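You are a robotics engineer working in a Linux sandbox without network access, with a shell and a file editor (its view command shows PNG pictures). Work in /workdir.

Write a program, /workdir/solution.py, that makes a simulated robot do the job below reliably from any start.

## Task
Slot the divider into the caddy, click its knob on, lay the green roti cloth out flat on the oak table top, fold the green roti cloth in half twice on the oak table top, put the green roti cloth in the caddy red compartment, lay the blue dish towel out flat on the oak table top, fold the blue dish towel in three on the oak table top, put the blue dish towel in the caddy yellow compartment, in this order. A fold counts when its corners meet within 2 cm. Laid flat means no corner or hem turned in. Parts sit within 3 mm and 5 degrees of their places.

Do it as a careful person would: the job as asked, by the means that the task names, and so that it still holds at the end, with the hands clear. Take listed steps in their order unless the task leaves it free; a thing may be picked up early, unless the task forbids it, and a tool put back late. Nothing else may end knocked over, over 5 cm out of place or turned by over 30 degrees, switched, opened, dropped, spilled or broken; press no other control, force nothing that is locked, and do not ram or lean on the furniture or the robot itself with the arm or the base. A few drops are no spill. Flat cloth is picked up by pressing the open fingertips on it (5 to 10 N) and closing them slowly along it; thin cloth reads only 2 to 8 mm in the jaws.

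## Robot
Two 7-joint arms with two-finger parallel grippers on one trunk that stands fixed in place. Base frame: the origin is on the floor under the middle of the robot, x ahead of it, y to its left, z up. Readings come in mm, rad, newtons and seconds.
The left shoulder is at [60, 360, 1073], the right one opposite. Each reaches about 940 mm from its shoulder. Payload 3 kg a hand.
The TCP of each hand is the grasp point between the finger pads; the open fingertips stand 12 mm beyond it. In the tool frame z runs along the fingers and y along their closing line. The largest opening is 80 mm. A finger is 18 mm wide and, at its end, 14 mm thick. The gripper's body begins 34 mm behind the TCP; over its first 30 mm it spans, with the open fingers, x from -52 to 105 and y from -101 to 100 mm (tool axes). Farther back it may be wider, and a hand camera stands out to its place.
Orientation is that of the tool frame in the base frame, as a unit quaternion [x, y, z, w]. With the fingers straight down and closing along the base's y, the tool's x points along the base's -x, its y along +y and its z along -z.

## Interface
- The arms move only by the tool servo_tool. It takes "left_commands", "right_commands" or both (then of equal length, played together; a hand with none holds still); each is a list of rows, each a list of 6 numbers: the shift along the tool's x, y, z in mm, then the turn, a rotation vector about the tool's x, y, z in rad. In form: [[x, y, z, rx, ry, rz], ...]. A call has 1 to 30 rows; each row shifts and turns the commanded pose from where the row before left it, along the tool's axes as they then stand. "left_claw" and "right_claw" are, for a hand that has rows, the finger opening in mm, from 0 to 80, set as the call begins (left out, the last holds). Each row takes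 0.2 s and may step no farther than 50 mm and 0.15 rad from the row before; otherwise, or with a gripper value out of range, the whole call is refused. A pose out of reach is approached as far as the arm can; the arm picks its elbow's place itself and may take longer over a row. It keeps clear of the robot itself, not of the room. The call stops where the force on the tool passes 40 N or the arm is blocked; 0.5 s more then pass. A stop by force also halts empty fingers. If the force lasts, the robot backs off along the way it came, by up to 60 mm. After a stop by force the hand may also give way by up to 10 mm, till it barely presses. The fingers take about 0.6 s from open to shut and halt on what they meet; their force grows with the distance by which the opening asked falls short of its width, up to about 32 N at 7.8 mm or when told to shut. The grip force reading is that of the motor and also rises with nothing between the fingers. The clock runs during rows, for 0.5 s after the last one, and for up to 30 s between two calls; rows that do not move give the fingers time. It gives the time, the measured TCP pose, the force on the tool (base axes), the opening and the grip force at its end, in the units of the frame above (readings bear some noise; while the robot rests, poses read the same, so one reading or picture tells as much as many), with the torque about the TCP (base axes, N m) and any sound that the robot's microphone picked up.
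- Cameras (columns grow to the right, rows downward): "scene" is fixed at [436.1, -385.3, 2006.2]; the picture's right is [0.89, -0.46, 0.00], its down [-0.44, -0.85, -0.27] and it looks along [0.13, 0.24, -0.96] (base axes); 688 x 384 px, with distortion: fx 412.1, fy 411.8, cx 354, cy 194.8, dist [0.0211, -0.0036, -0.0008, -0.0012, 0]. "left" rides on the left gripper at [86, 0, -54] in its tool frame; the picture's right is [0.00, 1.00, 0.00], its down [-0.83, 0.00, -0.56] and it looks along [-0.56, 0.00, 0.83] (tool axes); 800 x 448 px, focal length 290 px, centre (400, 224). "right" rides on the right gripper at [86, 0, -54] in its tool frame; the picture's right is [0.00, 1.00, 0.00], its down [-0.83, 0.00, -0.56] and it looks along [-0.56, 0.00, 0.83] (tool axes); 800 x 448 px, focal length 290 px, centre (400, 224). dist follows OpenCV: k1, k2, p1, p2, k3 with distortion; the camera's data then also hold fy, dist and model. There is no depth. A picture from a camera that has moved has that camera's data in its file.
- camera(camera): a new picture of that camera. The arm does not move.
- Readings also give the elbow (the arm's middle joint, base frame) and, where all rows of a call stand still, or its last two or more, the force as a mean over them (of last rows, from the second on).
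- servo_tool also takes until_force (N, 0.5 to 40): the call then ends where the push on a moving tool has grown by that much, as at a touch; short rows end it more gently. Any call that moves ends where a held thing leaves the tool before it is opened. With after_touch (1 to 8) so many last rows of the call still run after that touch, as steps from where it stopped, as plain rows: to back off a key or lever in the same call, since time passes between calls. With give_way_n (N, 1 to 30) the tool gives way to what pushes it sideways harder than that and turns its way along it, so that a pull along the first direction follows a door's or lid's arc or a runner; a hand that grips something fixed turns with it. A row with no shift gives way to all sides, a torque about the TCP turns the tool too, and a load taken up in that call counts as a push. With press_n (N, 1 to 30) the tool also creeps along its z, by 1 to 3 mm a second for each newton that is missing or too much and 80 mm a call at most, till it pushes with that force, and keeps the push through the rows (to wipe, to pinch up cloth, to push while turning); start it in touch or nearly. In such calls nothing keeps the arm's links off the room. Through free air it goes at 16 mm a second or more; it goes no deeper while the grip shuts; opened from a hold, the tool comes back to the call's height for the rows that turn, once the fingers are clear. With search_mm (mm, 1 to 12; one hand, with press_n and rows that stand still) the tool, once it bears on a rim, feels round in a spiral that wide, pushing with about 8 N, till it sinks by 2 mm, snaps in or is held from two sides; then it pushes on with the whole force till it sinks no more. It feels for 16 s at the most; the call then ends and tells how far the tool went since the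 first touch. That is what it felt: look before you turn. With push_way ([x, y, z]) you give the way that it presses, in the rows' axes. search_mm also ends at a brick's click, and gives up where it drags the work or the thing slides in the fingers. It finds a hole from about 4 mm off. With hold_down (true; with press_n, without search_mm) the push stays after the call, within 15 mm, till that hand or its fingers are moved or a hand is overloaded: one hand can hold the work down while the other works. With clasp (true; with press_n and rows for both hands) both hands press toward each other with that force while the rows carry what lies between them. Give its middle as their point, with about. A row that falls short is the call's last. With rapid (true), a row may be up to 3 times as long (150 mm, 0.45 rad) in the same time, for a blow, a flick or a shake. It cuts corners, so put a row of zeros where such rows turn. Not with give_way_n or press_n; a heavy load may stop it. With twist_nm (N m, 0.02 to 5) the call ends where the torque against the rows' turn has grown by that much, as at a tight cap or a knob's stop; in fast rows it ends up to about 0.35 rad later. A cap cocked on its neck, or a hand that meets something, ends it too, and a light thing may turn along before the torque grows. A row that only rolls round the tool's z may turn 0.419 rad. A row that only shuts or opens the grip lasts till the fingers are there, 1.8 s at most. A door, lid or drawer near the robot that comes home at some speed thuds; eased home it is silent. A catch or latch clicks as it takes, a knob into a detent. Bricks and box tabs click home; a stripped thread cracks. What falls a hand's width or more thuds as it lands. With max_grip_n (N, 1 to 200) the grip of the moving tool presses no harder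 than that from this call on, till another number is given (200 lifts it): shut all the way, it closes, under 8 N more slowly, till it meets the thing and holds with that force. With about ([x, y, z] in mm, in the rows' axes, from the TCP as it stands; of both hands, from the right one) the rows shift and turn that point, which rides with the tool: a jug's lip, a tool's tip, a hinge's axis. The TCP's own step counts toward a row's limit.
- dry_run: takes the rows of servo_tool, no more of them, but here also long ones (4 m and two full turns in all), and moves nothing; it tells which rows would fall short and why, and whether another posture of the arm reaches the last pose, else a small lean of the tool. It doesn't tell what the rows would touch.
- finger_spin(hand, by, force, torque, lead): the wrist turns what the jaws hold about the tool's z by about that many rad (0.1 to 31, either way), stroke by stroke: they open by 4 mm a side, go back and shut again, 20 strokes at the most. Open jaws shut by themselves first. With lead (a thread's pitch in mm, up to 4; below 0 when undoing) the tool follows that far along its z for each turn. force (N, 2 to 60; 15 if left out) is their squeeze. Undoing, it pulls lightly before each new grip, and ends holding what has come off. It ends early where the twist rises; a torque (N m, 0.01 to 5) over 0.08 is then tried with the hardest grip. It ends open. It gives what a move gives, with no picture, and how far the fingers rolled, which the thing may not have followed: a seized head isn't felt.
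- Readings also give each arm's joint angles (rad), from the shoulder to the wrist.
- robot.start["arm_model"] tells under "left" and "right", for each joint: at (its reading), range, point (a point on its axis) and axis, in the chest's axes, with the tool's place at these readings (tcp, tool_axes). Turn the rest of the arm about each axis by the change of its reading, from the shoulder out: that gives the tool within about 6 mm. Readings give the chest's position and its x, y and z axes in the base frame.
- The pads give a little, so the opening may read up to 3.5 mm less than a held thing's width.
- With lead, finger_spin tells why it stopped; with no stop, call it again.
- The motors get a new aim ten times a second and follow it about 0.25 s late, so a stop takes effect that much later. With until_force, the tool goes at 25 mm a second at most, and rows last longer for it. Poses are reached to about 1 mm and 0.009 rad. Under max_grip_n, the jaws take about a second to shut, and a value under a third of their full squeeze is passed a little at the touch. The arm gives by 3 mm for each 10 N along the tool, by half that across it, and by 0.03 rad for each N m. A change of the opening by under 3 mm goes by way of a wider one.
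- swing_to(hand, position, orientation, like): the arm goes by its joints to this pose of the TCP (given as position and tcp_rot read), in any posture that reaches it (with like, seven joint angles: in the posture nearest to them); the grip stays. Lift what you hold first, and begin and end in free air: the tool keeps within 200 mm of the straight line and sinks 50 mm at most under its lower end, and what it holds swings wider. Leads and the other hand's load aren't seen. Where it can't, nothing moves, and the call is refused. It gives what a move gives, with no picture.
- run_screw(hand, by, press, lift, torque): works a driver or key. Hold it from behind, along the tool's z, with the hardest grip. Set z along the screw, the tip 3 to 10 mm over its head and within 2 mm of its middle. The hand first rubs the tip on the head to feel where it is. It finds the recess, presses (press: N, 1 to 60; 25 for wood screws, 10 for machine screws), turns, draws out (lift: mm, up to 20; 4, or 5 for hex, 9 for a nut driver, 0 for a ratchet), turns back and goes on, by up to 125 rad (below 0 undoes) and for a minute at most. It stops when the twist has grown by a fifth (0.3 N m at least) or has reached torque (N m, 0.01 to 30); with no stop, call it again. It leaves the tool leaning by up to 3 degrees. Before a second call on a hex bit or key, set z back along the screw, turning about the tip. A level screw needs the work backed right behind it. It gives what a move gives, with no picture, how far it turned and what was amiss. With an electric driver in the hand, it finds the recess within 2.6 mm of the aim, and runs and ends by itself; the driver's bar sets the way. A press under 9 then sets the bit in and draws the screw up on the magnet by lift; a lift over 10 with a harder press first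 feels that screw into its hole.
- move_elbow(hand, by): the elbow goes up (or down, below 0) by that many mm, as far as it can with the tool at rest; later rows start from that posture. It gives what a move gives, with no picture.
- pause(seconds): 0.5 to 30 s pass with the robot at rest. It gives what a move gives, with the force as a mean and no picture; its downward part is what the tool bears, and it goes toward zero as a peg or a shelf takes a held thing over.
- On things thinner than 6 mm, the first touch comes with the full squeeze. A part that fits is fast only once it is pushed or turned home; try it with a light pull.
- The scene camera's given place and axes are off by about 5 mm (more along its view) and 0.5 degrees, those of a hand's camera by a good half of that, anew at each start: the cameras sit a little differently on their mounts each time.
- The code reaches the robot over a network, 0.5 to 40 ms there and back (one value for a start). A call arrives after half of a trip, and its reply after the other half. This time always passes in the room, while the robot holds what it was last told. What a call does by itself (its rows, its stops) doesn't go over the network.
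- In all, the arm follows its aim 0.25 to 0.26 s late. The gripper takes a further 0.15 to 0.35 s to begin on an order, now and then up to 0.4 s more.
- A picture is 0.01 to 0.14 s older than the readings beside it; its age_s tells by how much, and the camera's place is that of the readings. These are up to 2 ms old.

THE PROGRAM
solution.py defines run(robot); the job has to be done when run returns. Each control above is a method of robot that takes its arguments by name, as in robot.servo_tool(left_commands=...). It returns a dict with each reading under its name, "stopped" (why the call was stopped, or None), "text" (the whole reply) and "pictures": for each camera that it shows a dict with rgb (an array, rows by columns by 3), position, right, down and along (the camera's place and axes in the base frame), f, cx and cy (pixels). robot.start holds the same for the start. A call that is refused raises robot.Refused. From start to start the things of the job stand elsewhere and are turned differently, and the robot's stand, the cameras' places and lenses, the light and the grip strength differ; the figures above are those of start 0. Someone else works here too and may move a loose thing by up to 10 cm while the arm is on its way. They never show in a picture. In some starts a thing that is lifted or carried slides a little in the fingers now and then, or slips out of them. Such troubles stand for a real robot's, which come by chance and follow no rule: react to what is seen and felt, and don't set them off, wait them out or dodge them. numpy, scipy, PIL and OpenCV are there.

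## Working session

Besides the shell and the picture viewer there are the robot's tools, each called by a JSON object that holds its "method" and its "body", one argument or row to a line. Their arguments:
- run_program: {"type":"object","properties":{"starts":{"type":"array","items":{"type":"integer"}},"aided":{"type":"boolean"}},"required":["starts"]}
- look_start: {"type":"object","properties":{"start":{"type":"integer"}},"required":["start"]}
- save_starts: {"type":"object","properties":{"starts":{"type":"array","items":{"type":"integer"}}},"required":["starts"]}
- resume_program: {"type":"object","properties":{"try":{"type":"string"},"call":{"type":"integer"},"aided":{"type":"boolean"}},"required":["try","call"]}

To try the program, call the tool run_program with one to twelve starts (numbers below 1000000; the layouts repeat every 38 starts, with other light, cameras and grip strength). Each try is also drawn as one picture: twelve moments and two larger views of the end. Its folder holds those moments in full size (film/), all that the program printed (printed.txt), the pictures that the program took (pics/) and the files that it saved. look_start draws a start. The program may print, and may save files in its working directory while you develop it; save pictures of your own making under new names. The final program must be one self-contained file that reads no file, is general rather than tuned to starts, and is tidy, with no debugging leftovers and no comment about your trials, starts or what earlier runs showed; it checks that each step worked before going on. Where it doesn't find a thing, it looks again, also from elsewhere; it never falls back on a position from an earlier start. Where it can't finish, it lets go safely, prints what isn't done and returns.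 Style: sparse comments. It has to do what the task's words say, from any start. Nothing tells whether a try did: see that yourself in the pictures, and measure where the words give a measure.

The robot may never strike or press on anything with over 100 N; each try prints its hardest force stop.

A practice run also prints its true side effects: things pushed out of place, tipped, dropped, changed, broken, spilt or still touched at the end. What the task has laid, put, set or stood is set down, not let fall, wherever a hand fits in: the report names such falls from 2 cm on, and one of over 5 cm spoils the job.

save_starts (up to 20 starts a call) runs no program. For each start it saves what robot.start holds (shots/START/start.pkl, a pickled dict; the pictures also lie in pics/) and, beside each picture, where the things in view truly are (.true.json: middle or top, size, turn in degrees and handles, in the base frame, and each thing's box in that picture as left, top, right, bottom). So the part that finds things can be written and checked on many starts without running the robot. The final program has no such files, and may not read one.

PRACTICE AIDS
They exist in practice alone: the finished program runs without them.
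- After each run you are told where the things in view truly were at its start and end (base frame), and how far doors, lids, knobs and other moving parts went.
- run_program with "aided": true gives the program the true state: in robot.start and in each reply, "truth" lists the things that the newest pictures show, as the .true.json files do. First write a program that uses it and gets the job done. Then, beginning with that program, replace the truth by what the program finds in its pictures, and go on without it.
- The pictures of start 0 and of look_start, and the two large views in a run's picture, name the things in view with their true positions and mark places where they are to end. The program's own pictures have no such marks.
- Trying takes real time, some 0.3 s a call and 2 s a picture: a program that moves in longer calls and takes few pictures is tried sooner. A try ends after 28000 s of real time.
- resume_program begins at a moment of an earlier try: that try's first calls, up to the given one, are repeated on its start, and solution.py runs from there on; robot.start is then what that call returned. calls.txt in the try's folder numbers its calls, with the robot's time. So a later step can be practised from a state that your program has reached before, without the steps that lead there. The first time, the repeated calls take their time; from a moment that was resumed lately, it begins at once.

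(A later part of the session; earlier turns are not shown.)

```bash
cd /workdir; ls; wc -l dev/p*.py solution.py
```

```text
__pycache__
dev
lab
pics
runs
shots
solution.py
start0
view
   276 dev/p0_core.py
   102 dev/p1_sheet.py
   198 dev/p1_solid.py
   303 dev/p2_rigid.py
   349 dev/p3_cloth.py
   245 dev/p4_fold.py
    33 dev/p5_main.py
  1594 solution.py
  3100 total
```

```bash
cd /workdir; cat dev/p4_fold.py; cat dev/p5_main.py
```

```text
class Folder(Linen):
    """Folding a flat cloth, and putting it into its compartment."""
    done = 0

    def lift(self, plans, opening):
        """Pinch at the two points of the first plan whose stops are in reach; gives the stops and how the hands stand."""
        a = self.arms
        for ends, route in plans:
            orders = sorted((ends, ends[::-1]), key=lambda e: abs(wrap(heading(e[0] - e[1]) - 1.4)))
            for (left, right), splay in itertools.product(orders, (0, 0.12, 0.22)):
                centre, angle, span = (left + right) / 2, wrap(heading(left - right) - 1.5) + 1.5, norm(left - right)
                stops = -0.45 < angle < 3.4 and route(centre, angle)
                if not stops:
                    continue
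                grips, stops = self.duo(centre, angle, span, 0, 0, splay / 2), [(centre, angle, 0, 0)] + stops
                if a.can(self.duo(centre, angle, span, 110, 0, splay / 2), grips, *self.sweep(span, stops, splay)):
                    log('lift', centre, angle * 57.3, span, splay)  #dbg
                    if not self.pinch({h: (p[:2], R) for h, (p, R) in grips.items()}, opening):
                        raise Trouble('the pinch missed')
                    print('w', a.width('left'), a.width('right'), end=' ')  #dbg
                    wide_spy(self, 'pinch')  #dbg
                    return stops, span, splay
        raise Trouble('it is out of reach')

    def measure(self, size, under, over, height):
        """The corners of the folded cloth, whose sides tell by how much its plies miss each other."""
        s = self.survey(height)
        q, dents = s.quad()
        print('[', *np.int32(sides_of(q)), 'd%d' % dents.max(), ']', end=' ')  #dbg
        draw(s, 'fold')  #dbg
        closeups(self, q, size)  #dbg
        excess = np.sort(sides_of(q)) - np.repeat(size, 2)
        if dents.max() > 20 or excess.min() < -under or excess.max() > over:
            if TRIES == 1: print('BAD', end=' '); return q  #dbg
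            raise Trouble('the corners do not meet')
        return q

    def free_corner(self, h, hem, out, side):
        """The corner of the half that has been laid down, and by how much its edges are out of true."""
        fence = np.array([hem + x * out + y * side for x, y in ((-90, 0), (100, 0), (100, 230), (-90, 230))])
        s = Sheet(self.arms.look(h), self.colour, hem - 260, hem + 260, TOP + 2, fence)
        if not s.area:
            return hem + 145 * side, math.inf
        draw(s, 'free' + h[0], [hem + 145 * side])  #dbg
        q, dents = s.quad()
        k = np.argmax(q @ (side - out))
        skew = unit(q[k - 1] - q[k]) @ unit(q[(k + 1) % 4] - q[k])
        return q[k], max(dents.max(), 55 * abs(skew)) + 20 * (not s.whole)

    def halve(self, q):
        """Hang the cloth up by a hem, lay its lower half down, turn back and lay the held corners on the free ones."""
        a, size, bearing, inset, opening = self.arms, SIZE[self.colour][0], 0.2, 14, 40
        out, tab = perp(way(bearing)), inset + opening / 2
        hang, fold = size - tab, size / 2 - tab

        def back(hem, angle):
            arc = (-0.04, 1.05, 0), (0.29, 0.88, 0), (0.61, 0.58, 0.1), (0.83, 0.36, 0.25), (1, 0.22, 0.5)
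            return [(hem + (size / 2 - 2 - x * fold) * perp(way(angle)), angle, z * fold, -tilt) for x, z, tilt in arc]

        def route(drag, centre, angle):
            inward = unit(q.mean(0) - centre)
            if perp(way(angle)) @ inward < 0:
                return None
            up = [(centre + x * inward, angle, z, 0) for x, z in ((20, 70), (110, hang + 45))]
            down = (-53 - drag, 45), (-53 - drag, 14), (72 - drag, -14), (72, -30), (177, -119)
            return up + [(hem + x * out, bearing, hang + z, 0) for x, z in down] + back(hem, bearing)
        hem = vec(max(575, self.edge + 165), np.clip(self.border + 90, 50, 100))
        plans = [(crease(q, k - 1, 1 - inset / size, 22), partial(route, drag)) for drag in (100, 60, 20) for k in (1, 0, 3, 2)]
        stops, span, splay = self.lift(plans, opening)
        a.move(*self.sweep(span, stops[:4], splay), step=32)
        for again in range(5):
            if again:
                a.move(*self.sweep(span, [stops[7], (hem + 60 * out, *stops[3][1:]), stops[3]], splay))
                a.move(*[self.duo(stops[3][0] + d * out, bearing, span, hang + 45, 0, splay) for d in (110, 0, 110, 0, 0, 0)], step=140, rapid=True)
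            a.hold(HANDS, 4)
            a.move(*self.sweep(span, stops[3:8], splay), step=32)
            (left, flaw), (right, other) = (self.free_corner(h, hem, out, SIDE[h] * way(bearing)) for h in HANDS)
            off = (np.array([left, right]) - hem) @ out
            print('(%.0f %.0f L%d o%d,%d s%d)' % (flaw, other, norm(left - right), *off, ((left + right) / 2 - hem) @ way(bearing)), end=' ')  #dbg
            if max(flaw, other) < 6 + again and abs(norm(left - right) - size) < 7 + again and abs(off).max() < 22:
                break
        else:
          if TRIES > 1:  #dbg
            raise Trouble('its lower half would not lie straight')
        a.move(*self.sweep(span, stops[7:8] + back((left + right) / 2, heading(left - right)), splay), step=24)
        say(a, 'laid')  #dbg
        a.hold(HANDS, 2, claw=56)
        self.last = (left + right) / 2 + out * size / 4
        self.out = out  #dbg
        return self.measure((144, 290), 18, 18, 370)

    def quarter(self, q):
        """Lift the halved cloth by its middle line and lay it down dragging; gives the corners and the side to lift it by."""
        opening = 76
        hang, end = (SIZE[self.colour][0] - opening) / 2, vec(max(480, self.edge + 75), self.border + 70)
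        down = (205, hang + 45), (205, hang + 14), (90, hang - 12), (15, 30), (0, 14)
        route = lambda centre, angle: [(centre, angle, hang + 45, 0)] + [(end + (x, 0), math.pi / 2, z, 0) for x, z in down]
        stops, span, splay = self.lift([(crease(q, int(sides_of(q)[1] > sides_of(q)[0]), 0.5, 15), route)], opening)
        self.arms.move(*self.sweep(span, stops[:3], splay), step=26)
        self.arms.hold(HANDS, 3)
        spy(self, 'hang')  #dbg
        self.arms.move(*self.sweep(span, stops[2:], splay), step=26)
        self.arms.hold(HANDS, 3, claw=66)
        self.last = end + (40, 0)
        self.out = vec(-1, 0)  #dbg
        q = self.measure(PACKET['green'], 18, 18, 280)
        return q, [np.argmin((q + np.roll(q, -1, 0))[:, 0])]

    def in_three(self, q):
        """The crease two thirds along is carried over to the hem; gives the corners and the sides to lift it by."""
        side = 0 if norm(q[1] - q[0]) > norm(q[2] - q[1]) else 1
        hem = (q[side] + q[side - 1]) / 2

        def arc(c, angle):
            ahead, r = unit(hem - c), norm(hem - c) / 2 - 23
            return [(c + ahead * r * (1 - math.cos(t)), angle, (r + 12) * math.sin(t) ** 0.9, 0)
                    for t in np.linspace(0, math.pi, 11)[1:-1]] + [(c + ahead * 2 * r, angle, 14, 0)]
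        stops, span, splay = self.lift([(crease(q, side, 2 / 3, 18), arc)], 50)
        self.arms.move(*self.sweep(span, stops, splay), step=26)
        self.arms.hold(HANDS, 3, claw=66)
        self.last = hem + 85 * unit(q.mean(0) - hem)
        q = self.measure(PACKET['blue'], 18, 20, 360)
        return q, np.argsort(sides_of(q))[:2]

    def bay(self, x=0.0, y=0.0):
        return self.bench.inside(x, np.mean(BAY[self.colour]) + y, 0)[:2]

    def look_into_bay(self):
        view = self.look_down('right', self.bay(0, -25), 300, 1.57)
        if not self.bench.refit(view):
            self.bench.find_caddy()
            view = self.look_down('right', self.bay(0, -25), 300, 1.57)
            self.bench.refit(view)
        return view

    def stowing(self, q, side, inset, opening, h, sense, facing, back, tilt):
        """The grip, and the poses that bring the hanging packet over its compartment and lay it in there."""
        a = self.arms
        p, ahead = (q[side] + q[(side + 1) % 4]) / 2, sense * self.bench.caddy[1][:2, 0]
        inward = perp(unit(q[(side + 1) % 4] - q[side]))
        g, hang = p + inset * inward, PACKET[self.colour][1] - inset - opening / 2
        yaw = heading(sense * ahead) + facing * math.pi / 2
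        lifted = lambda t, height: a.stretched(h, over(g + t * hang * inward, height), tool(yaw + heading(-inward) - heading(ahead)))
        inside = lambda x, height, lean: a.stretched(h, over(self.bay(sense * x), height), tool(yaw, lean, heading(ahead)))
        end = min(HALF[0] - WALL - 14 - inset - opening / 2, 90)
        start = max(-back, end - hang - 115)
        if start < WALL - HALF[0]:
            glide = [(start, hang + 50, -0.3), (start, hang + 6, -0.3), (-120, hang + 2, -0.25), (-65, 0.85 * hang, -0.1), (-22, 0.6 * hang, 0)]
        else:
            glide = [(start, hang + 70, -0.3), (start, hang + 20, -0.3), (max(start + 15, end - hang + 15), hang - 8, -0.2)]
        carry = [lifted(0.3, 0.6 * hang + 20 * self.on_floor(g)), lifted(0.6, hang + 130), inside(start, hang + 130, -0.3)]
        finish = [(end - 20, 46, tilt / 2), (end, 30, tilt)] if tilt else [(end - 10, 52, 0), (end + 18, 40, 0), (end, 10, 0), (end + opening / 2, 10, 0)]
        return lifted(0, 9 * self.on_floor(g)), carry, [inside(*stop) for stop in glide + finish]

    def stow(self, q, sides):
        """Pinch all plies at one side of the packet and lay it into its compartment, dragging; gives the way it went."""
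        a = self.arms
        inset, opening = (20, 60) if self.colour == 'green' else (46, 70)
        hands = HANDS[::-1] if self.colour == 'blue' else ['right']
        backs, tilts = ((185, 120, 95), (0, 0.4, 0.2)) if self.colour == 'blue' else ((120, 95, 60), (0.4, 0.2))
        for back, tilt, h, sense, facing, side in itertools.product(backs, tilts, hands, (1, -1), (1, -1), sides):
            grip, carry, down = self.stowing(q, side, inset, opening, h, sense, facing, back, tilt)
            poses = [grip] + carry + down
            if any(abs(a.roll(h, p, R)) > 2.7 or a.spare(h, p, R) < 0 for p, R in poses):
                continue
            low = [pose for pair in zip(down, down[1:]) for pose in a.line(h, *pair, 25)] + [grip]
            if min(self.bench.room(p + HAND @ R.T, hollow=True) for p, R in low) < 3:
                log('no room', back, tilt, h, sense, facing, side)  #dbg
                continue
            a.move(a.rise(), {OTHER[h]: ASIDE[OTHER[h]], h: PARK[h]})
            if a.can({h: (grip[0] + 110 * UP, grip[1])}, *[{h: pose} for pose in poses]):
                break
            log('cannot', back, tilt, h, sense, facing, side)  #dbg
        else:
            raise Trouble('its compartment is out of reach')
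        print('stow', back, tilt, h[0], sense, facing, side, end=' ')  #dbg
        self.peek = 1  #dbg
        if not self.pinch({h: (grip[0][:2], grip[1])}, opening):
            raise Trouble('the pinch missed')
        self.peek = 0  #dbg
        a.move(*[{h: pose} for pose in carry], step=28)
        a.hold([h], 3)
        a.move(*[{h: pose} for pose in (down if tilt else down[:-2])], step=22)
        if tilt:
            a.hold([h], 3, claw=56)
        else:
            a.feel({h: (down[-2][0] - 6 * UP, down[-2][1])}, 3)
            a.hold([h], 3, press_n=5)
            say(a, 'down')  #dbg
            peep(a, h)  #dbg
            a.play(a.route([a.shifted([h], down[-1][0] - down[-2][0])], 12), claw=opening, press_n=5)
            say(a, 'spread')  #dbg
            peep(a, h)  #dbg
        self.last = self.bay()
        a.move(a.shifted([h], 110 * UP))
        a.move({'left': PARK['left'], 'right': PARK['right']} if h == 'right' else {'left': PARK['left']})
        return sense * self.bench.caddy[1][:2, 0]

    def stowed(self):
        """The corners of the packet in its compartment, and whether it lies as it was folded."""
        view = self.look_into_bay()
        fence = np.array([self.bench.inside(x * (HALF[0] - WALL - 2), y, 0)[:2] for x, y in zip((-1, 1, 1, -1), np.repeat(BAY[self.colour] + vec(2, -2), 2))])
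        s = Sheet(view, self.colour, np.maximum(self.bay() - 300, self.table - TABLE + 10), self.bay() + 300, TOP + FLOOR + 4, fence)
        if not s.area:
            raise Trouble('it is not in its compartment')
        q, dents = s.quad()
        print('[', *np.int32(sides_of(q)), 'd%d' % dents.max(), ']', end=' ')  #dbg
        draw(s, 'stowed')  #dbg
        excess = np.sort(sides_of(q)) - np.repeat(PACKET[self.colour], 2)
        if dents.max() > 40 or excess.max() > 28:
            raise Trouble('it came unfolded')
        return q, dents.max() < 14 and excess.min() > -20

    def put_in(self, q, sides):
        """Stow the packet; if its trailing end got tucked in, lift it by the other and lay it again."""
        self.look_into_bay()
        for _ in range(1):
            ahead = self.stow(q, sides)
            q, neat = self.stowed()
            if neat:
                return
            sides = [np.argmax((q + np.roll(q, -1, 0)) @ ahead)]
        raise Trouble('it would not lie neatly')

    def put_away(self, heap):
        """Lay flat, fold and stow; whatever goes wrong on the way, start over."""
        for attempt in range(TRIES):
            self.done = 0
            flat = self.flatten(heap or attempt > 0)
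            try:
                self.done = 1
                packet = self.quarter(self.halve(flat)) if self.colour == 'green' else self.in_three(flat)
                self.done = 2
                self.put_in(*packet)
                self.done = 3
                print('t%d' % self.arms.read['clock'])  #dbg
                return
            except Trouble as e:
                print('REDO', e, 't%d' % self.arms.read['clock'])  #dbg
                self.recover()
                if TRIES == 1: return  #dbg
                if attempt == TRIES - 1:
                    raise


STEPS = ('slot the divider', 'click the knob on',
         'lay the roti cloth flat', 'fold the roti cloth', 'put the roti cloth into the red compartment',
         'lay the towel flat', 'fold the towel', 'put the towel into the yellow compartment')


def withdraw(arms):
    """Set down whatever is held, and take the hands up and away."""
    for h in HANDS:
        if GENTLY + 0.2 < arms.width(h) < 30:
            arms.play(arms.route([{h: (over(arms.aim[h][0], 12), arms.aim[h][1])}], 10), until_force=4)
            arms.hold([h], 3, claw=50)
    arms.play(arms.route([arms.rise(200)]))


def run(robot):
    arms = Arms(robot)
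    bench, cloths, fitted = Bench(arms), [], 0
    try:
        bench.survey()
        for fit in (bench.slot_divider, bench.click_knob):
            fit()
            fitted += 1
        print('rigid t%d' % arms.read['clock'], end=' ')  #dbg
        roti, towel = cloths = Folder(bench, 'green'), Folder(bench, 'blue')
        roti.trawl_across(roti.survey())
        towel.set_aside()
        roti.put_away(heap=False)
        towel.put_away(heap=True)
    except (Trouble, robot.Refused) as reason:
        print(f'Not done ({reason}):', '; '.join(STEPS[fitted + sum(cloth.done for cloth in cloths):]))
    withdraw(arms)
```

```bash
cd /workdir; cat dev/p3_cloth.py; cat dev/p1_sheet.py
```

```text
SIZE = {'green': (290.0, 290.0), 'blue': (253.0, 382.0)}
PACKET = {'green': (145.0, 145.0), 'blue': (127.0, 253.0)}
BAY = {'green': (WALL - HALF[1], SLOT - BOARD[1]), 'blue': (SLOT + BOARD[1], HALF[1] - WALL)}
INNER, OUTER = 385.0, 785.0
ASIDE = {'left': (vec(500, 540, 980), tool(-0.9)), 'right': (vec(330, -760, 980), tool(-0.3))}
GENTLY = 1.0
LIFTS, TRIES = 30, 5
LIFTS, TRIES = 10, 1  #dbg


def sides_of(q):
    return np.linalg.norm(q - np.roll(q, -1, 0), axis=1)


def crease(q, side, share, inset):
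    """Two points on the line that cuts this side of a quadrangle, and the opposite one, at that share."""
    q = np.roll(q, -side, 0)
    a, b = q[0] + share * (q[1] - q[0]), q[3] + share * (q[2] - q[3])
    inset = min(inset, (norm(b - a) - 116) / 2)
    return [a + inset * unit(b - a), b - inset * unit(b - a)]


def splay_for(angle, span):
    """How far two hands lean apart so that one arm clears the other."""
    return 0.17 * np.clip((abs(math.cos(angle)) - 0.35) / 0.3, 0, 1) * (span < 310)


def over(xy, height):
    return at(xy, TOP + TIP + height)


class Frame:
    """A place on the table for a cloth: u runs away from the robot, v to the left."""

    def __init__(self, centre, angle):
        self.centre, self.u = np.array(centre, float), way(angle)
        self.v = perp(self.u)

    def point(self, along, across):
        return self.centre + along * self.u + across * self.v


class Linen:
    """Finding a cloth and laying it out flat."""

    def __init__(self, bench, colour):
        self.bench, self.arms, self.table, self.colour = bench, bench.arms, bench.table, colour
        self.edge, self.border = self.table[0] - TABLE[0] + 10, self.table[1] - 10
        if bench.holder:
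            end = bench.holder[0] + 110 * lengthways(bench.holder)
            self.border = max(self.border, end[1] + 35 if end[0] < 830 else -math.inf)
        self.last = self.table + vec(-60, 290)
        self.trail = vec(0, 0)
        self.margin = 38

    def recover(self):
        """Set down whatever is held, and bring both arms back to their plain posture."""
        a = self.arms
        held = [h for h in HANDS if GENTLY + 0.2 < a.width(h) < 15]
        if held:
            drop = min(a.aim[h][0][2] for h in held) - TOP - 35
            a.play(a.route([a.shifted(held, -UP * max(drop - 75, 0))], 30))
            a.feel(a.shifted(held, -UP * np.clip(drop, 1, 75)), 5)
        a.hold(HANDS, 2, claw=60)
        a.play(a.route([a.rise()]))
        for h in HANDS:
            a.untwist(h, *PARK[h])

    def look_down(self, h, xy, height, yaw=0.0):
        a = self.arms
        a.move(a.rise(), {h: a.nearer(h, *eye(at(xy - 15 * way(yaw), TOP + height), tool(yaw, -0.35))), OTHER[h]: PARK[OTHER[h]]}, claw=80)
        a.relax()
        return a.look(h)

    def survey(self, height=430):
        """The cloth's outline from above, from elsewhere if it is not wholly in sight."""
        xy, seen = self.last, []
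        elsewhere = [self.table + p for p in ((-150, 300), (-150, -300), (100, 250), (100, -300))]
        while len(seen) < 3:
            view = self.look_down('left' if xy[1] > self.table[1] - 80 else 'right', xy, height + 40 * len(seen))
            lo, hi = np.maximum(self.table - TABLE + 10, xy - 420), np.minimum(self.table + TABLE - 10, xy + 420)
            s = Sheet(view, self.colour, lo, hi, TOP + 2)
            if s.area:
                seen.append(s)
                xy = s.middle
                if s.whole:
                    break
            elif elsewhere:
                xy = elsewhere.pop(0)
            else:
                raise Trouble('it is not in sight')
        self.last = s.middle
        return s

    def pinch(self, grips, opening):
        """Press the open fingertips on the cloth and close them; True if each hand has some of it."""
        a = self.arms
        above = lambda height: {h: (over(p, height), R) for h, (p, R) in grips.items()}
        a.move(a.rise(), above(110), above(60), claw=opening)
        if getattr(self, 'peek', 0): [a.look(h) for h in grips]  #dbg
        a.move(above(40), above(24))
        a.feel(above(5), 5)
        for _ in range(3):
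            a.hold(grips, 4, press_n=7)
            if all(a.force(h)[2] > 4 for h in grips):
                break
        say(a, 'press')  #dbg
        for _ in range(2):
            if a.hold(grips, 3 + (opening > 60), claw=GENTLY, press_n=7):
                break
        say(a, 'pinch')  #dbg
        log('widths', opening, [a.width(h) for h in grips])  #dbg
        if getattr(self, 'peek', 0): [a.look(h) for h in grips]; print([a.width(h) for h in grips], end=' ')  #dbg
        if all(GENTLY + 0.2 < a.width(h) < 26 for h in grips):
            return True
        print('MISS', end=' ')  #dbg
        a.hold(grips, 4, claw=opening, press_n=3)
        return False

    def usable(self, h, p, R, opening=40):
        a, q = self.arms, over(p, 3)
        fingers = [vec(x, side * (opening / 2 + y), TIP) for x in (-9, 9) for y in (0, 14) for side in (-1, 1)] + [vec(0, y, TIP) for y in (-10, 0, 10)]
        return (a.spare(h, q, R) > 2 and a.radius(h, q) > 340 and abs(a.roll(h, q, R)) < 2.75 and p[0] > self.edge + 8
                and self.bench.room(q + np.vstack([HAND, fingers]) @ R.T + self.on_floor(p) * 6 * UP, hollow=True) > 1)

    def on_floor(self, p):
        caddy = self.bench.caddy
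        return (abs((at(p, 0) - caddy[0]) @ caddy[1])[:2] < HALF).all()

    def grip(self, h, p, yaw, splay=0.0):
        """A pose for a pinch at p, leaning about the closing line if reach or the caddy call for it."""
        for lean in (splay, 0, -0.15, 0.15, -0.3, 0.3, -0.45):
            if self.usable(h, p, tool(yaw, lean)):
                return p, tool(yaw, lean)

    def pair(self, points, ways):
        """Share two grips out between the hands; each camera looks along its way."""
        for hands in (HANDS, HANDS[::-1]):
            gap = (points[0] - points[1]) * SIDE[hands[0]]
            if gap[1] > -40 and norm(gap) > 130 + 60 * unit(gap)[0] ** 2:
                grips = {h: self.grip(h, p, heading(d), splay_for(heading(gap), norm(gap))) for h, p, d in zip(hands, points, ways)}
                if all(grips.values()):
                    return grips

    def options(self, s, inset):
        """Ways to lift the cloth by two points: score, grips, the way into the cloth, its length that way, kind."""
        n, (short, long) = len(s.rim), SIZE[s.colour]
        edge = lambda k: s.rim[k % n] + inset * s.inward[k % n]
        margin = lambda span: int(np.clip(span / 2 - 95, 17, self.margin))
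        sides = lambda k, m: (long, short) if s.lengthwise[(k + np.arange(m)) % n].mean() > 0.5 else (short, long)
        for k0, m in s.hems:
            i, j = (k0 + margin(m)) % n, (k0 + m - margin(m)) % n
            grips = self.pair([edge(i), edge(j)], [s.along[(i + 5) % n], -s.along[j - 5]])
            if grips:
                body, (full, hang) = perp(unit(s.rim[j] - s.rim[i])), sides(k0, m)
                share = min(m / full, 1.0)
                score = 230 + 370 * share + 150 * share * (s.square_at(k0) + s.square_at(k0 + m)) - 50 * body @ self.trail
                yield score, grips, body, hang, 'hem'
        for c in s.corners:
            for d in s.corners:
                u, gap = unit(d.point - c.point), norm(d.point - c.point)
                if c.square * d.square > 0.07 and c.ways[1] @ u > 0.8 and d.ways[0] @ u < -0.8:
                    full, hang = sides(c.k, (d.k - c.k) % n)
                    grips = -60 < gap - full < 15 and self.pair([edge(c.k + margin(gap)), edge(d.k - margin(gap))], [c.ways[1], d.ways[0]])
                    if grips:
                        yield 330 + 500 * math.sqrt(c.square * d.square) - 50 * perp(u) @ self.trail, grips, perp(u), hang, 'hem'
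        for k0, m in s.hems:
            for end, d in ((k0, 1), (k0 + m, -1)):
                k = (end + d * min(m - 14, 110)) % n
                for c in s.corners:
                    p, q = edge(k), c.point + (inset + 8) * c.inward
                    reach = norm(c.point - s.rim[end % n])
                    grips = norm(q - p) > 200 and self.pair([p, q], [s.along[k] * np.sign(s.along[k] @ (q - p)), c.inward])
                    if grips:
                        body = perp(unit(q - p)) * np.sign(perp(q - p) @ s.inward[k])
                        yield 170 * s.square_at(end) + 100 * c.square + min(m, 124) + 0.5 * reach, grips, body, 0.45 * (short + long), 'skew'

    def place(self, length, width):
        """Where a cloth of this size lies best within reach of both hands."""
        def room(f):
            gaps = [f.point(-length / 2, -width / 2)[0] - self.edge - 5]
            for h in HANDS:
                for end in (-1, 1):
                    r = self.arms.radius(h, f.point(end * (length / 2 - 10), SIDE[h] * (width / 2 - 18)))
                    gaps += [r - INNER, OUTER - r]
            return min(gaps + [25]) - 20 * abs(heading(f.u) + 0.1) - abs(f.centre[0] - 590) / 50
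        return max((Frame((x, self.border + (width * math.cos(t) + length * math.sin(t)) / 2), -t)
                    for x in range(500, 720, 10) for t in np.arange(0, 0.6, 0.05)), key=room)

    def duo(self, centre, angle, span, height, tilt=0.0, splay=0.0):
        """Both hands on a line, the left one toward angle, their fingers tilted about it."""
        splay = max(splay, splay_for(angle, span))
        turned = lambda h, t: turn(at(way(angle), 0), t) @ tool(angle + math.pi * (h == 'left'), splay)
        return {h: self.arms.stretched(h, over(centre + SIDE[h] * span / 2 * way(angle), height), turned(h, t), 0.3)
                for h, t in zip(HANDS, np.broadcast_to(tilt, 2))}

    def sweep(self, span, stops, splay=0.0):
        """Poses for both hands through stops of centre, angle, height and tilt."""
        poses = []
        for now, stop in zip(stops, stops[1:]):
            n = int(abs(stop[1] - now[1]) / 0.13) + 1
            for t in np.arange(1, n + 1) / n:
                centre, angle, height, tilt = (x + (y - x) * t for x, y in zip(now, stop))
                poses.append(self.duo(centre, angle, span, height, tilt, splay))
        return poses

    def abreast(self, f, along, span, height, tilt=0.0):
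        return self.duo(f.point(along, 0), heading(f.v), span, height, tilt, 0.15 * (span < 170))

    def within(self, f, along, span, height):
        a = self.arms
        while abs(along) > 5 and any(a.spare(h, p, R) < 5 or a.radius(h, p) < INNER - 25 - height / 5 for h, (p, R) in self.abreast(f, along, span, height).items()):
            along -= 5 * np.sign(along)
        return along

    def spread(self, grips, body, length, misses):
        """Lift by two grips, pull taut, shake and lay down dragging, the same side up; None if out of reach."""
        a = self.arms
        gap = grips['left'][0] - grips['right'][0]
        span, hang, angle = norm(gap) - 10, length - 30, wrap(heading(gap) - 1.5) + 1.5
        ahead, top = -1 if perp(gap) @ body < 0 else 1, hang + 45
        f = self.place(length, np.clip(span + 95, 257, SIZE[self.colour][1]))
        middle = self.within(f, -ahead * 60, span + 150, top)
        centre = grips['right'][0] + gap / 2
        above = lambda height: {h: (over(p, height), R) for h, (p, R) in grips.items()}
        lift = [above(70)] + self.sweep(span, [(centre, angle, 70, 0), (centre, angle, 130, 0), (f.point(middle, 0), heading(f.v), top, 0)], 0.15 * (span < 170))
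        if not a.can(above(110), above(0), *lift):
            return None
        if not self.pinch(grips, 40 + 8 * misses):
            return False
        a.move(*lift, step=40)
        a.feel(self.abreast(f, middle, span + 150, top), 2.5)
        was = span  #dbg
        span = norm(a.pose('left')[0] - a.pose('right')[0]) - 5
        log('spread', ahead, was, span); log('w', a.width('left'), a.width('right'))  #dbg
        f = self.place(length, np.clip(span + 85, 257, SIZE[self.colour][1]))
        self.last = f.centre
        end = self.within(f, ahead * (length / 2 - 32), span, 0)
        start = self.within(f, end - ahead * (hang + 100), span, top)
        a.move(self.abreast(f, start, span, top))
        a.move(*[self.abreast(f, start + ahead * d, span, top) for d in (110, 0, 110, 0, 0, 0, 0, 0)], step=140, rapid=True)
        graze = np.clip(abs(end - start) - hang + 35, 30, 120)
        a.move(self.abreast(f, start, span, hang + 14), self.abreast(f, start + ahead * graze, span, hang - 14),
               self.abreast(f, end - ahead * 15, span, 38, -0.2 * ahead), self.abreast(f, end, span, 25, -0.5 * ahead), step=36)
        say(a, 'laid')  #dbg
        a.hold(HANDS, 2, claw=56)
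        self.trail = -ahead * f.u
        return True

    def holds(self, s, misses):
        """Single grips on the cloth, the best first: its corners, other tips, then any part of it."""
        tips = s.corners + [Corner(s, k) for k in range(0, len(s.rim), 30) if s.bend[k] > 0.2]
        tips.sort(key=lambda c: -c.square - norm(c.point - s.middle) / 150 - (c in s.corners))
        for c in tips[misses // 2:]:
            yield c.point + (22 + 8 * (misses % 2)) * c.inward, heading(-c.inward)
        depth = ndimage.distance_transform_edt(s.mask)[::14, ::14]
        for k in np.argsort(-depth.ravel())[misses:(depth > 8).sum()]:
            for yaw in (1.57, 0):
                yield s.lo + 14 * vec(*np.unravel_index(k, depth.shape))[::-1], yaw

    def trawl(self, s, start, end, misses=0):
        """Lift by one point and lay down dragging, that point first; the right hand fetches it from afar."""
        a = self.arms
        for h in HANDS if s.middle[1] > self.table[1] - 60 else ['right']:
            if h == 'right':
                start, end = vec(start[0], self.border - 20), vec(start[0], self.border + 170)
            ahead = heading(end - start)
            for p, yaw in self.holds(s, misses):
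                flip = min((0, math.pi), key=lambda flip: max(abs(a.roll(h, at(q, 0), tool(y + flip))) for q, y in ((p, yaw), (start, ahead), (end, ahead))))
                grip = self.grip(h, p, yaw + flip)
                if grip:
                    break
            else:
                continue
            draw(s, 'one', [p])  #dbg
            print('one' + h[0], end=' ')  #dbg
            a.move(a.rise(), {OTHER[h]: PARK['right'] if h == 'left' else ASIDE['left']})
            if not self.pinch({h: grip}, 42):
                return False
            hang = math.hypot(*SIZE[s.colour]) - 40
            pose = lambda xy, height: {h: a.stretched(h, over(xy, height), tool(ahead + flip), 0.35 if height < 100 else 0.6)}
            lift = [pose((2 * p + s.middle) / 3, 200)] if h == 'left' else [a.rise(), pose(p, hang + 90)]
            a.move(*lift, pose(start, hang + (40 if h == 'left' else 90)), step=40)
            a.hold([h], 2)
            a.move(pose(start, hang), pose(end + 30 * unit(start - end), 22), pose(end, 10), step=40)
            say(a, 'laid')  #dbg
            a.hold([h], 2, claw=50)
            self.trail, self.last = vec(0, 0), (start + end) / 2
            return True
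        raise Trouble('it is out of reach')

    def trawl_across(self, s, misses=0):
        x = max(self.edge + 130, 470)
        return self.trawl(s, vec(x, self.border - 60), vec(x, self.border + (330 if self.colour == 'green' else 390)), misses)

    def set_aside(self):
        """Move the cloth to the table's left end if it lies where another is to be worked on."""
        for misses in range(4):
            s = self.survey()
            if not ((s.rim[:, 1] < self.border + 360) & (s.rim[:, 0] < 800)).any():
                return
            y = self.table[1] + TABLE[1] - 100
            self.trawl(s, vec(max(430, self.edge + 50), y), vec(830, y), misses)

    def flatness(self, s):
        """2 if the outline has the cloth's full shape, 1 if it falls short of it by no more than a ripple, else 0."""
        q, dents = s.quad()
        sides = sides_of(q) if sides_of(q)[0] < sides_of(q)[1] else np.roll(sides_of(q), 1)
        short = np.tile(SIZE[s.colour], 2) - sides
        print('|', s.area // 1000, end=' ')  #dbg
        if s.area > 0.85 * np.prod(SIZE[s.colour]): print('d%d s%d' % (dents.max(), short.max()), end=' ')  #dbg
        log('survey', s.colour, s.area, sides_of(q), dents, s.hems, [(int(c.k), round(c.square, 2)) for c in s.corners])  #dbg
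        return int(dents.max() < 9) * (2 if short.max() < 9 else int(short.max() < 17 and (short[:2] + short[2:]).max() < 18))

    def flatten(self, heap):
        """Lift and lay the cloth again and again till all four hems and corners show; gives the corners."""
        full, best, stalls, misses, good = np.prod(SIZE[self.colour]), 0, 0, 0, 0
        for k in range(LIFTS):
            try:
                s = self.survey()
                grade = self.flatness(s)
                good += grade
                if grade and good > 1:
                    draw(s, 'flat')  #dbg
                    return s.quad()[0]
                stalls = 0 if s.area > 1.06 * best else stalls + (not misses)
                best, nearly = max(best, s.area), s.area > 0.82 * full
                across = lambda body: 200 * abs(body[0]) * (nearly and stalls % 3 == 2)
                options = sorted(self.options(s, 14 + 4 * misses), key=lambda o: across(o[2]) - o[0])
                if heap or not nearly and stalls > 1 or stalls > 6 or misses > 2:
                    options = [o for o in options if o[0] > 650 and heap and s.area > 0.55 * full]
                done = None
                for _, grips, body, length, kind in options[:5]:
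                    done = self.spread(grips, body, length, misses)
                    if done is not None:
                        print(kind, end=' ')  #dbg
                        draw(s, kind, [p for p, R in grips.values()])  #dbg
                        break
                else:
                    done, best = self.trawl_across(s, misses), 0
                misses, heap = 0 if done else (misses + 1) % 6, heap and not done
            except Trouble as e:
                print('TROUBLE', e, end=' ')  #dbg
                self.recover()
        s = self.survey()  #dbg
        if self.flatness(s) or s.area > 0.9 * full: draw(s, 'flat'); return s.quad()[0]  #dbg
        raise Trouble('it would not lie flat')


class Corner:
    """A tip of a cloth's outline; `square` tells how much it looks like a corner of the weave."""

    def __init__(self, sheet, k):
        n = len(sheet.rim)
        sides = [(k + d * np.arange(8, 30)) % n for d in (-1, 1)]
        self.k, self.point = k, sheet.rim[k]
        self.ways = [d * unit(sheet.along[s].mean(0)) for d, s in zip((-1, 1), sides)]
        angle = math.acos(np.clip(-self.ways[0] @ self.ways[1], -1, 1))
        skew = np.mean([sheet.skew[s].mean() for s in sides])
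        blunt = max(0.0, angle - sheet.bend[k])
        self.square = math.exp(-((angle - math.pi / 2) / 0.45) ** 2 - (skew / 0.28) ** 2 - (blunt / 0.4) ** 2)
        self.inward = unit(sheet.rim[(k + 20) % n] + sheet.rim[k - 20] - 2 * self.point)


class Sheet:
    """The outline of a cloth on the table, counterclockwise in steps of 1 mm, with its hems and corners."""

    def __init__(self, view, colour, lo, hi, z, fence=None):
        self.lo, self.colour = np.array(lo, float), colour
        self.img, seen = view.plan(lo, hi, z)
        warm, red, _ = against_oak(self.img, seen)
        dyes = {'green': (red < -0.42) & (warm - red > -0.12), 'blue': (warm < -0.85) & (warm - red < -0.35)}
        dyes = {k: morph(m & seen, cv2.MORPH_OPEN, 1) for k, m in dyes.items()}
        gap = {k: ndimage.distance_transform_edt(~m) if m.any() else np.full(m.shape, 999.0) for k, m in dyes.items()}
        mask = seen & (warm < -0.2) & (gap[colour] < 24) & (gap[colour] <= np.minimum(*gap.values()))
        if fence is not None:
            mask &= cv2.fillConvexPoly(np.zeros(mask.shape, np.uint8), np.int32(fence - self.lo), 1) > 0
        mask = ndimage.binary_fill_holes(morph(morph(mask, cv2.MORPH_CLOSE, 2), cv2.MORPH_OPEN, 2))
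        labels, n = ndimage.label(mask)
        self.mask = labels == 1 + np.argmax(np.bincount(labels.ravel())[1:]) if n else mask
        self.area = int(self.mask.sum())
        if self.area < 1500:
            self.area = 0
            return
        self.whole = not (morph(self.mask, cv2.MORPH_DILATE, 3) & ~seen).any()
        self.middle = self.lo + ndimage.center_of_mass(self.mask)[::-1]
        self.ink = blur(red if colour == 'green' else warm, 1.0)
        self.trace()
        peak = np.abs(self.bend) >= ndimage.maximum_filter1d(np.abs(self.bend), 25, mode='wrap')
        self.kinks = np.flatnonzero(peak & (np.abs(self.bend) > 0.62))
        self.corners = [Corner(self, k) for k in self.kinks if self.bend[k] > 0.85]
        self.hems = self.find_hems()

    def sample(self, img, points):
        return ndimage.map_coordinates(img, np.moveaxis((points - self.lo)[..., ::-1], -1, 0), order=1)

    def trace(self):
        c = max(cv2.findContours(self.mask.astype(np.uint8), cv2.RETR_EXTERNAL, cv2.CHAIN_APPROX_NONE)[0], key=len)[::-1, 0]
        c = ndimage.gaussian_filter1d(c.astype(float), 1.5, axis=0, mode='wrap')
        c = np.vstack([c, c[:1]])
        s = np.r_[0, np.cumsum(np.linalg.norm(np.diff(c, axis=0), axis=1))]
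        c = self.rim = self.lo + np.stack([np.interp(np.arange(0, s[-1]), s, c[:, k]) for k in (0, 1)], 1)
        back, ahead = c - np.roll(c, 14, 0), np.roll(c, -14, 0) - c
        self.bend = wrap(np.arctan2(ahead[:, 1], ahead[:, 0]) - np.arctan2(back[:, 1], back[:, 0]))
        t = np.roll(c, -6, 0) - np.roll(c, 6, 0)
        self.along = t / (np.linalg.norm(t, axis=1, keepdims=True) + 1e-9)
        self.inward = np.stack([-self.along[:, 1], self.along[:, 0]], 1)
        g = cv2.Sobel(self.ink, cv2.CV_32F, 1, 0) + 1j * cv2.Sobel(self.ink, cv2.CV_32F, 0, 1)
        weave = np.abs(g) ** 2 * morph(self.mask, cv2.MORPH_ERODE, 5) * np.exp(4j * np.angle(g))
        re, im = (self.sample(blur(a, 8 if self.colour == 'green' else 12), c + 8 * self.inward) for a in (weave.real, weave.imag))
        self.skew = np.abs(wrap(np.arctan2(im, re) / 4 - np.arctan2(t[:, 1], t[:, 0]), math.pi / 2))
        stripes = g ** 2 * morph(self.mask, cv2.MORPH_ERODE, 5)
        re, im = (self.sample(blur(a, 14), c + 14 * self.inward) for a in (stripes.real, stripes.imag))
        self.lengthwise = np.cos(np.arctan2(im, re) - 2 * np.arctan2(t[:, 1], t[:, 0])) < 0

    def find_hems(self):
        """Stretches of the outline that run with the weave, as first index and length."""
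        n = len(self.rim)
        good = ndimage.median_filter(self.skew, 25, mode='wrap') < 0.24
        for c in self.corners:
            for d in (-1, 1):
                if good[(c.k + 14 * d) % n]:
                    good[(c.k + d * np.arange(15)) % n] = True
        good[self.kinks] = False
        first = int(np.argmin(good))
        labels, _ = ndimage.label(np.roll(good, -first))
        return [((s.start + first - 1) % n, s.stop - s.start + 1) for s, in ndimage.find_objects(labels) if s.stop - s.start > 50]

    def square_at(self, k):
        return max([c.square for c in self.corners if abs(wrap(c.k - k, len(self.rim))) < 8], default=0.0)

    def box(self):
        """The four corners of the least rectangle round the outline, counterclockwise from the near right one."""
        b = cv2.boxPoints(cv2.minAreaRect((self.rim - self.lo).astype(np.float32))) + self.lo
        return np.array(sorted(b, key=lambda p: heading(p - b.mean(0))))

    def quad(self):
        """Corners where the outline's four sides would meet, and by how much each side falls in at most."""
        b = self.box()
        marks = [int(np.argmin(np.linalg.norm(self.rim - p, axis=1))) for p in b]
        sides = [self.rim[(i + np.arange((j - i) % len(self.rim) + 1)) % len(self.rim)] for i, j in zip(marks, np.roll(marks, -1))]
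        if min(map(len, sides)) < 30:
            return b, np.full(4, 99.0)
        lines = [cv2.fitLine(np.float32(side[8:-8]), cv2.DIST_L1, 0, 0.01, 0.01).ravel() for side in sides]
        normals = [perp(l[:2]) * np.sign(perp(l[:2]) @ (self.middle - l[2:])) for l in lines]
        if min(abs(perp(normals[k - 1]) @ normals[k]) for k in range(4)) < 0.5:
            return b, np.full(4, 99.0)
        q = np.array([np.linalg.solve([normals[k - 1], normals[k]], [normals[k - 1] @ lines[k - 1][2:], normals[k] @ lines[k][2:]]) for k in range(4)])
        return q, np.array([((side - l[2:]) @ n).max() for side, l, n in zip(sides, lines, normals)])
```

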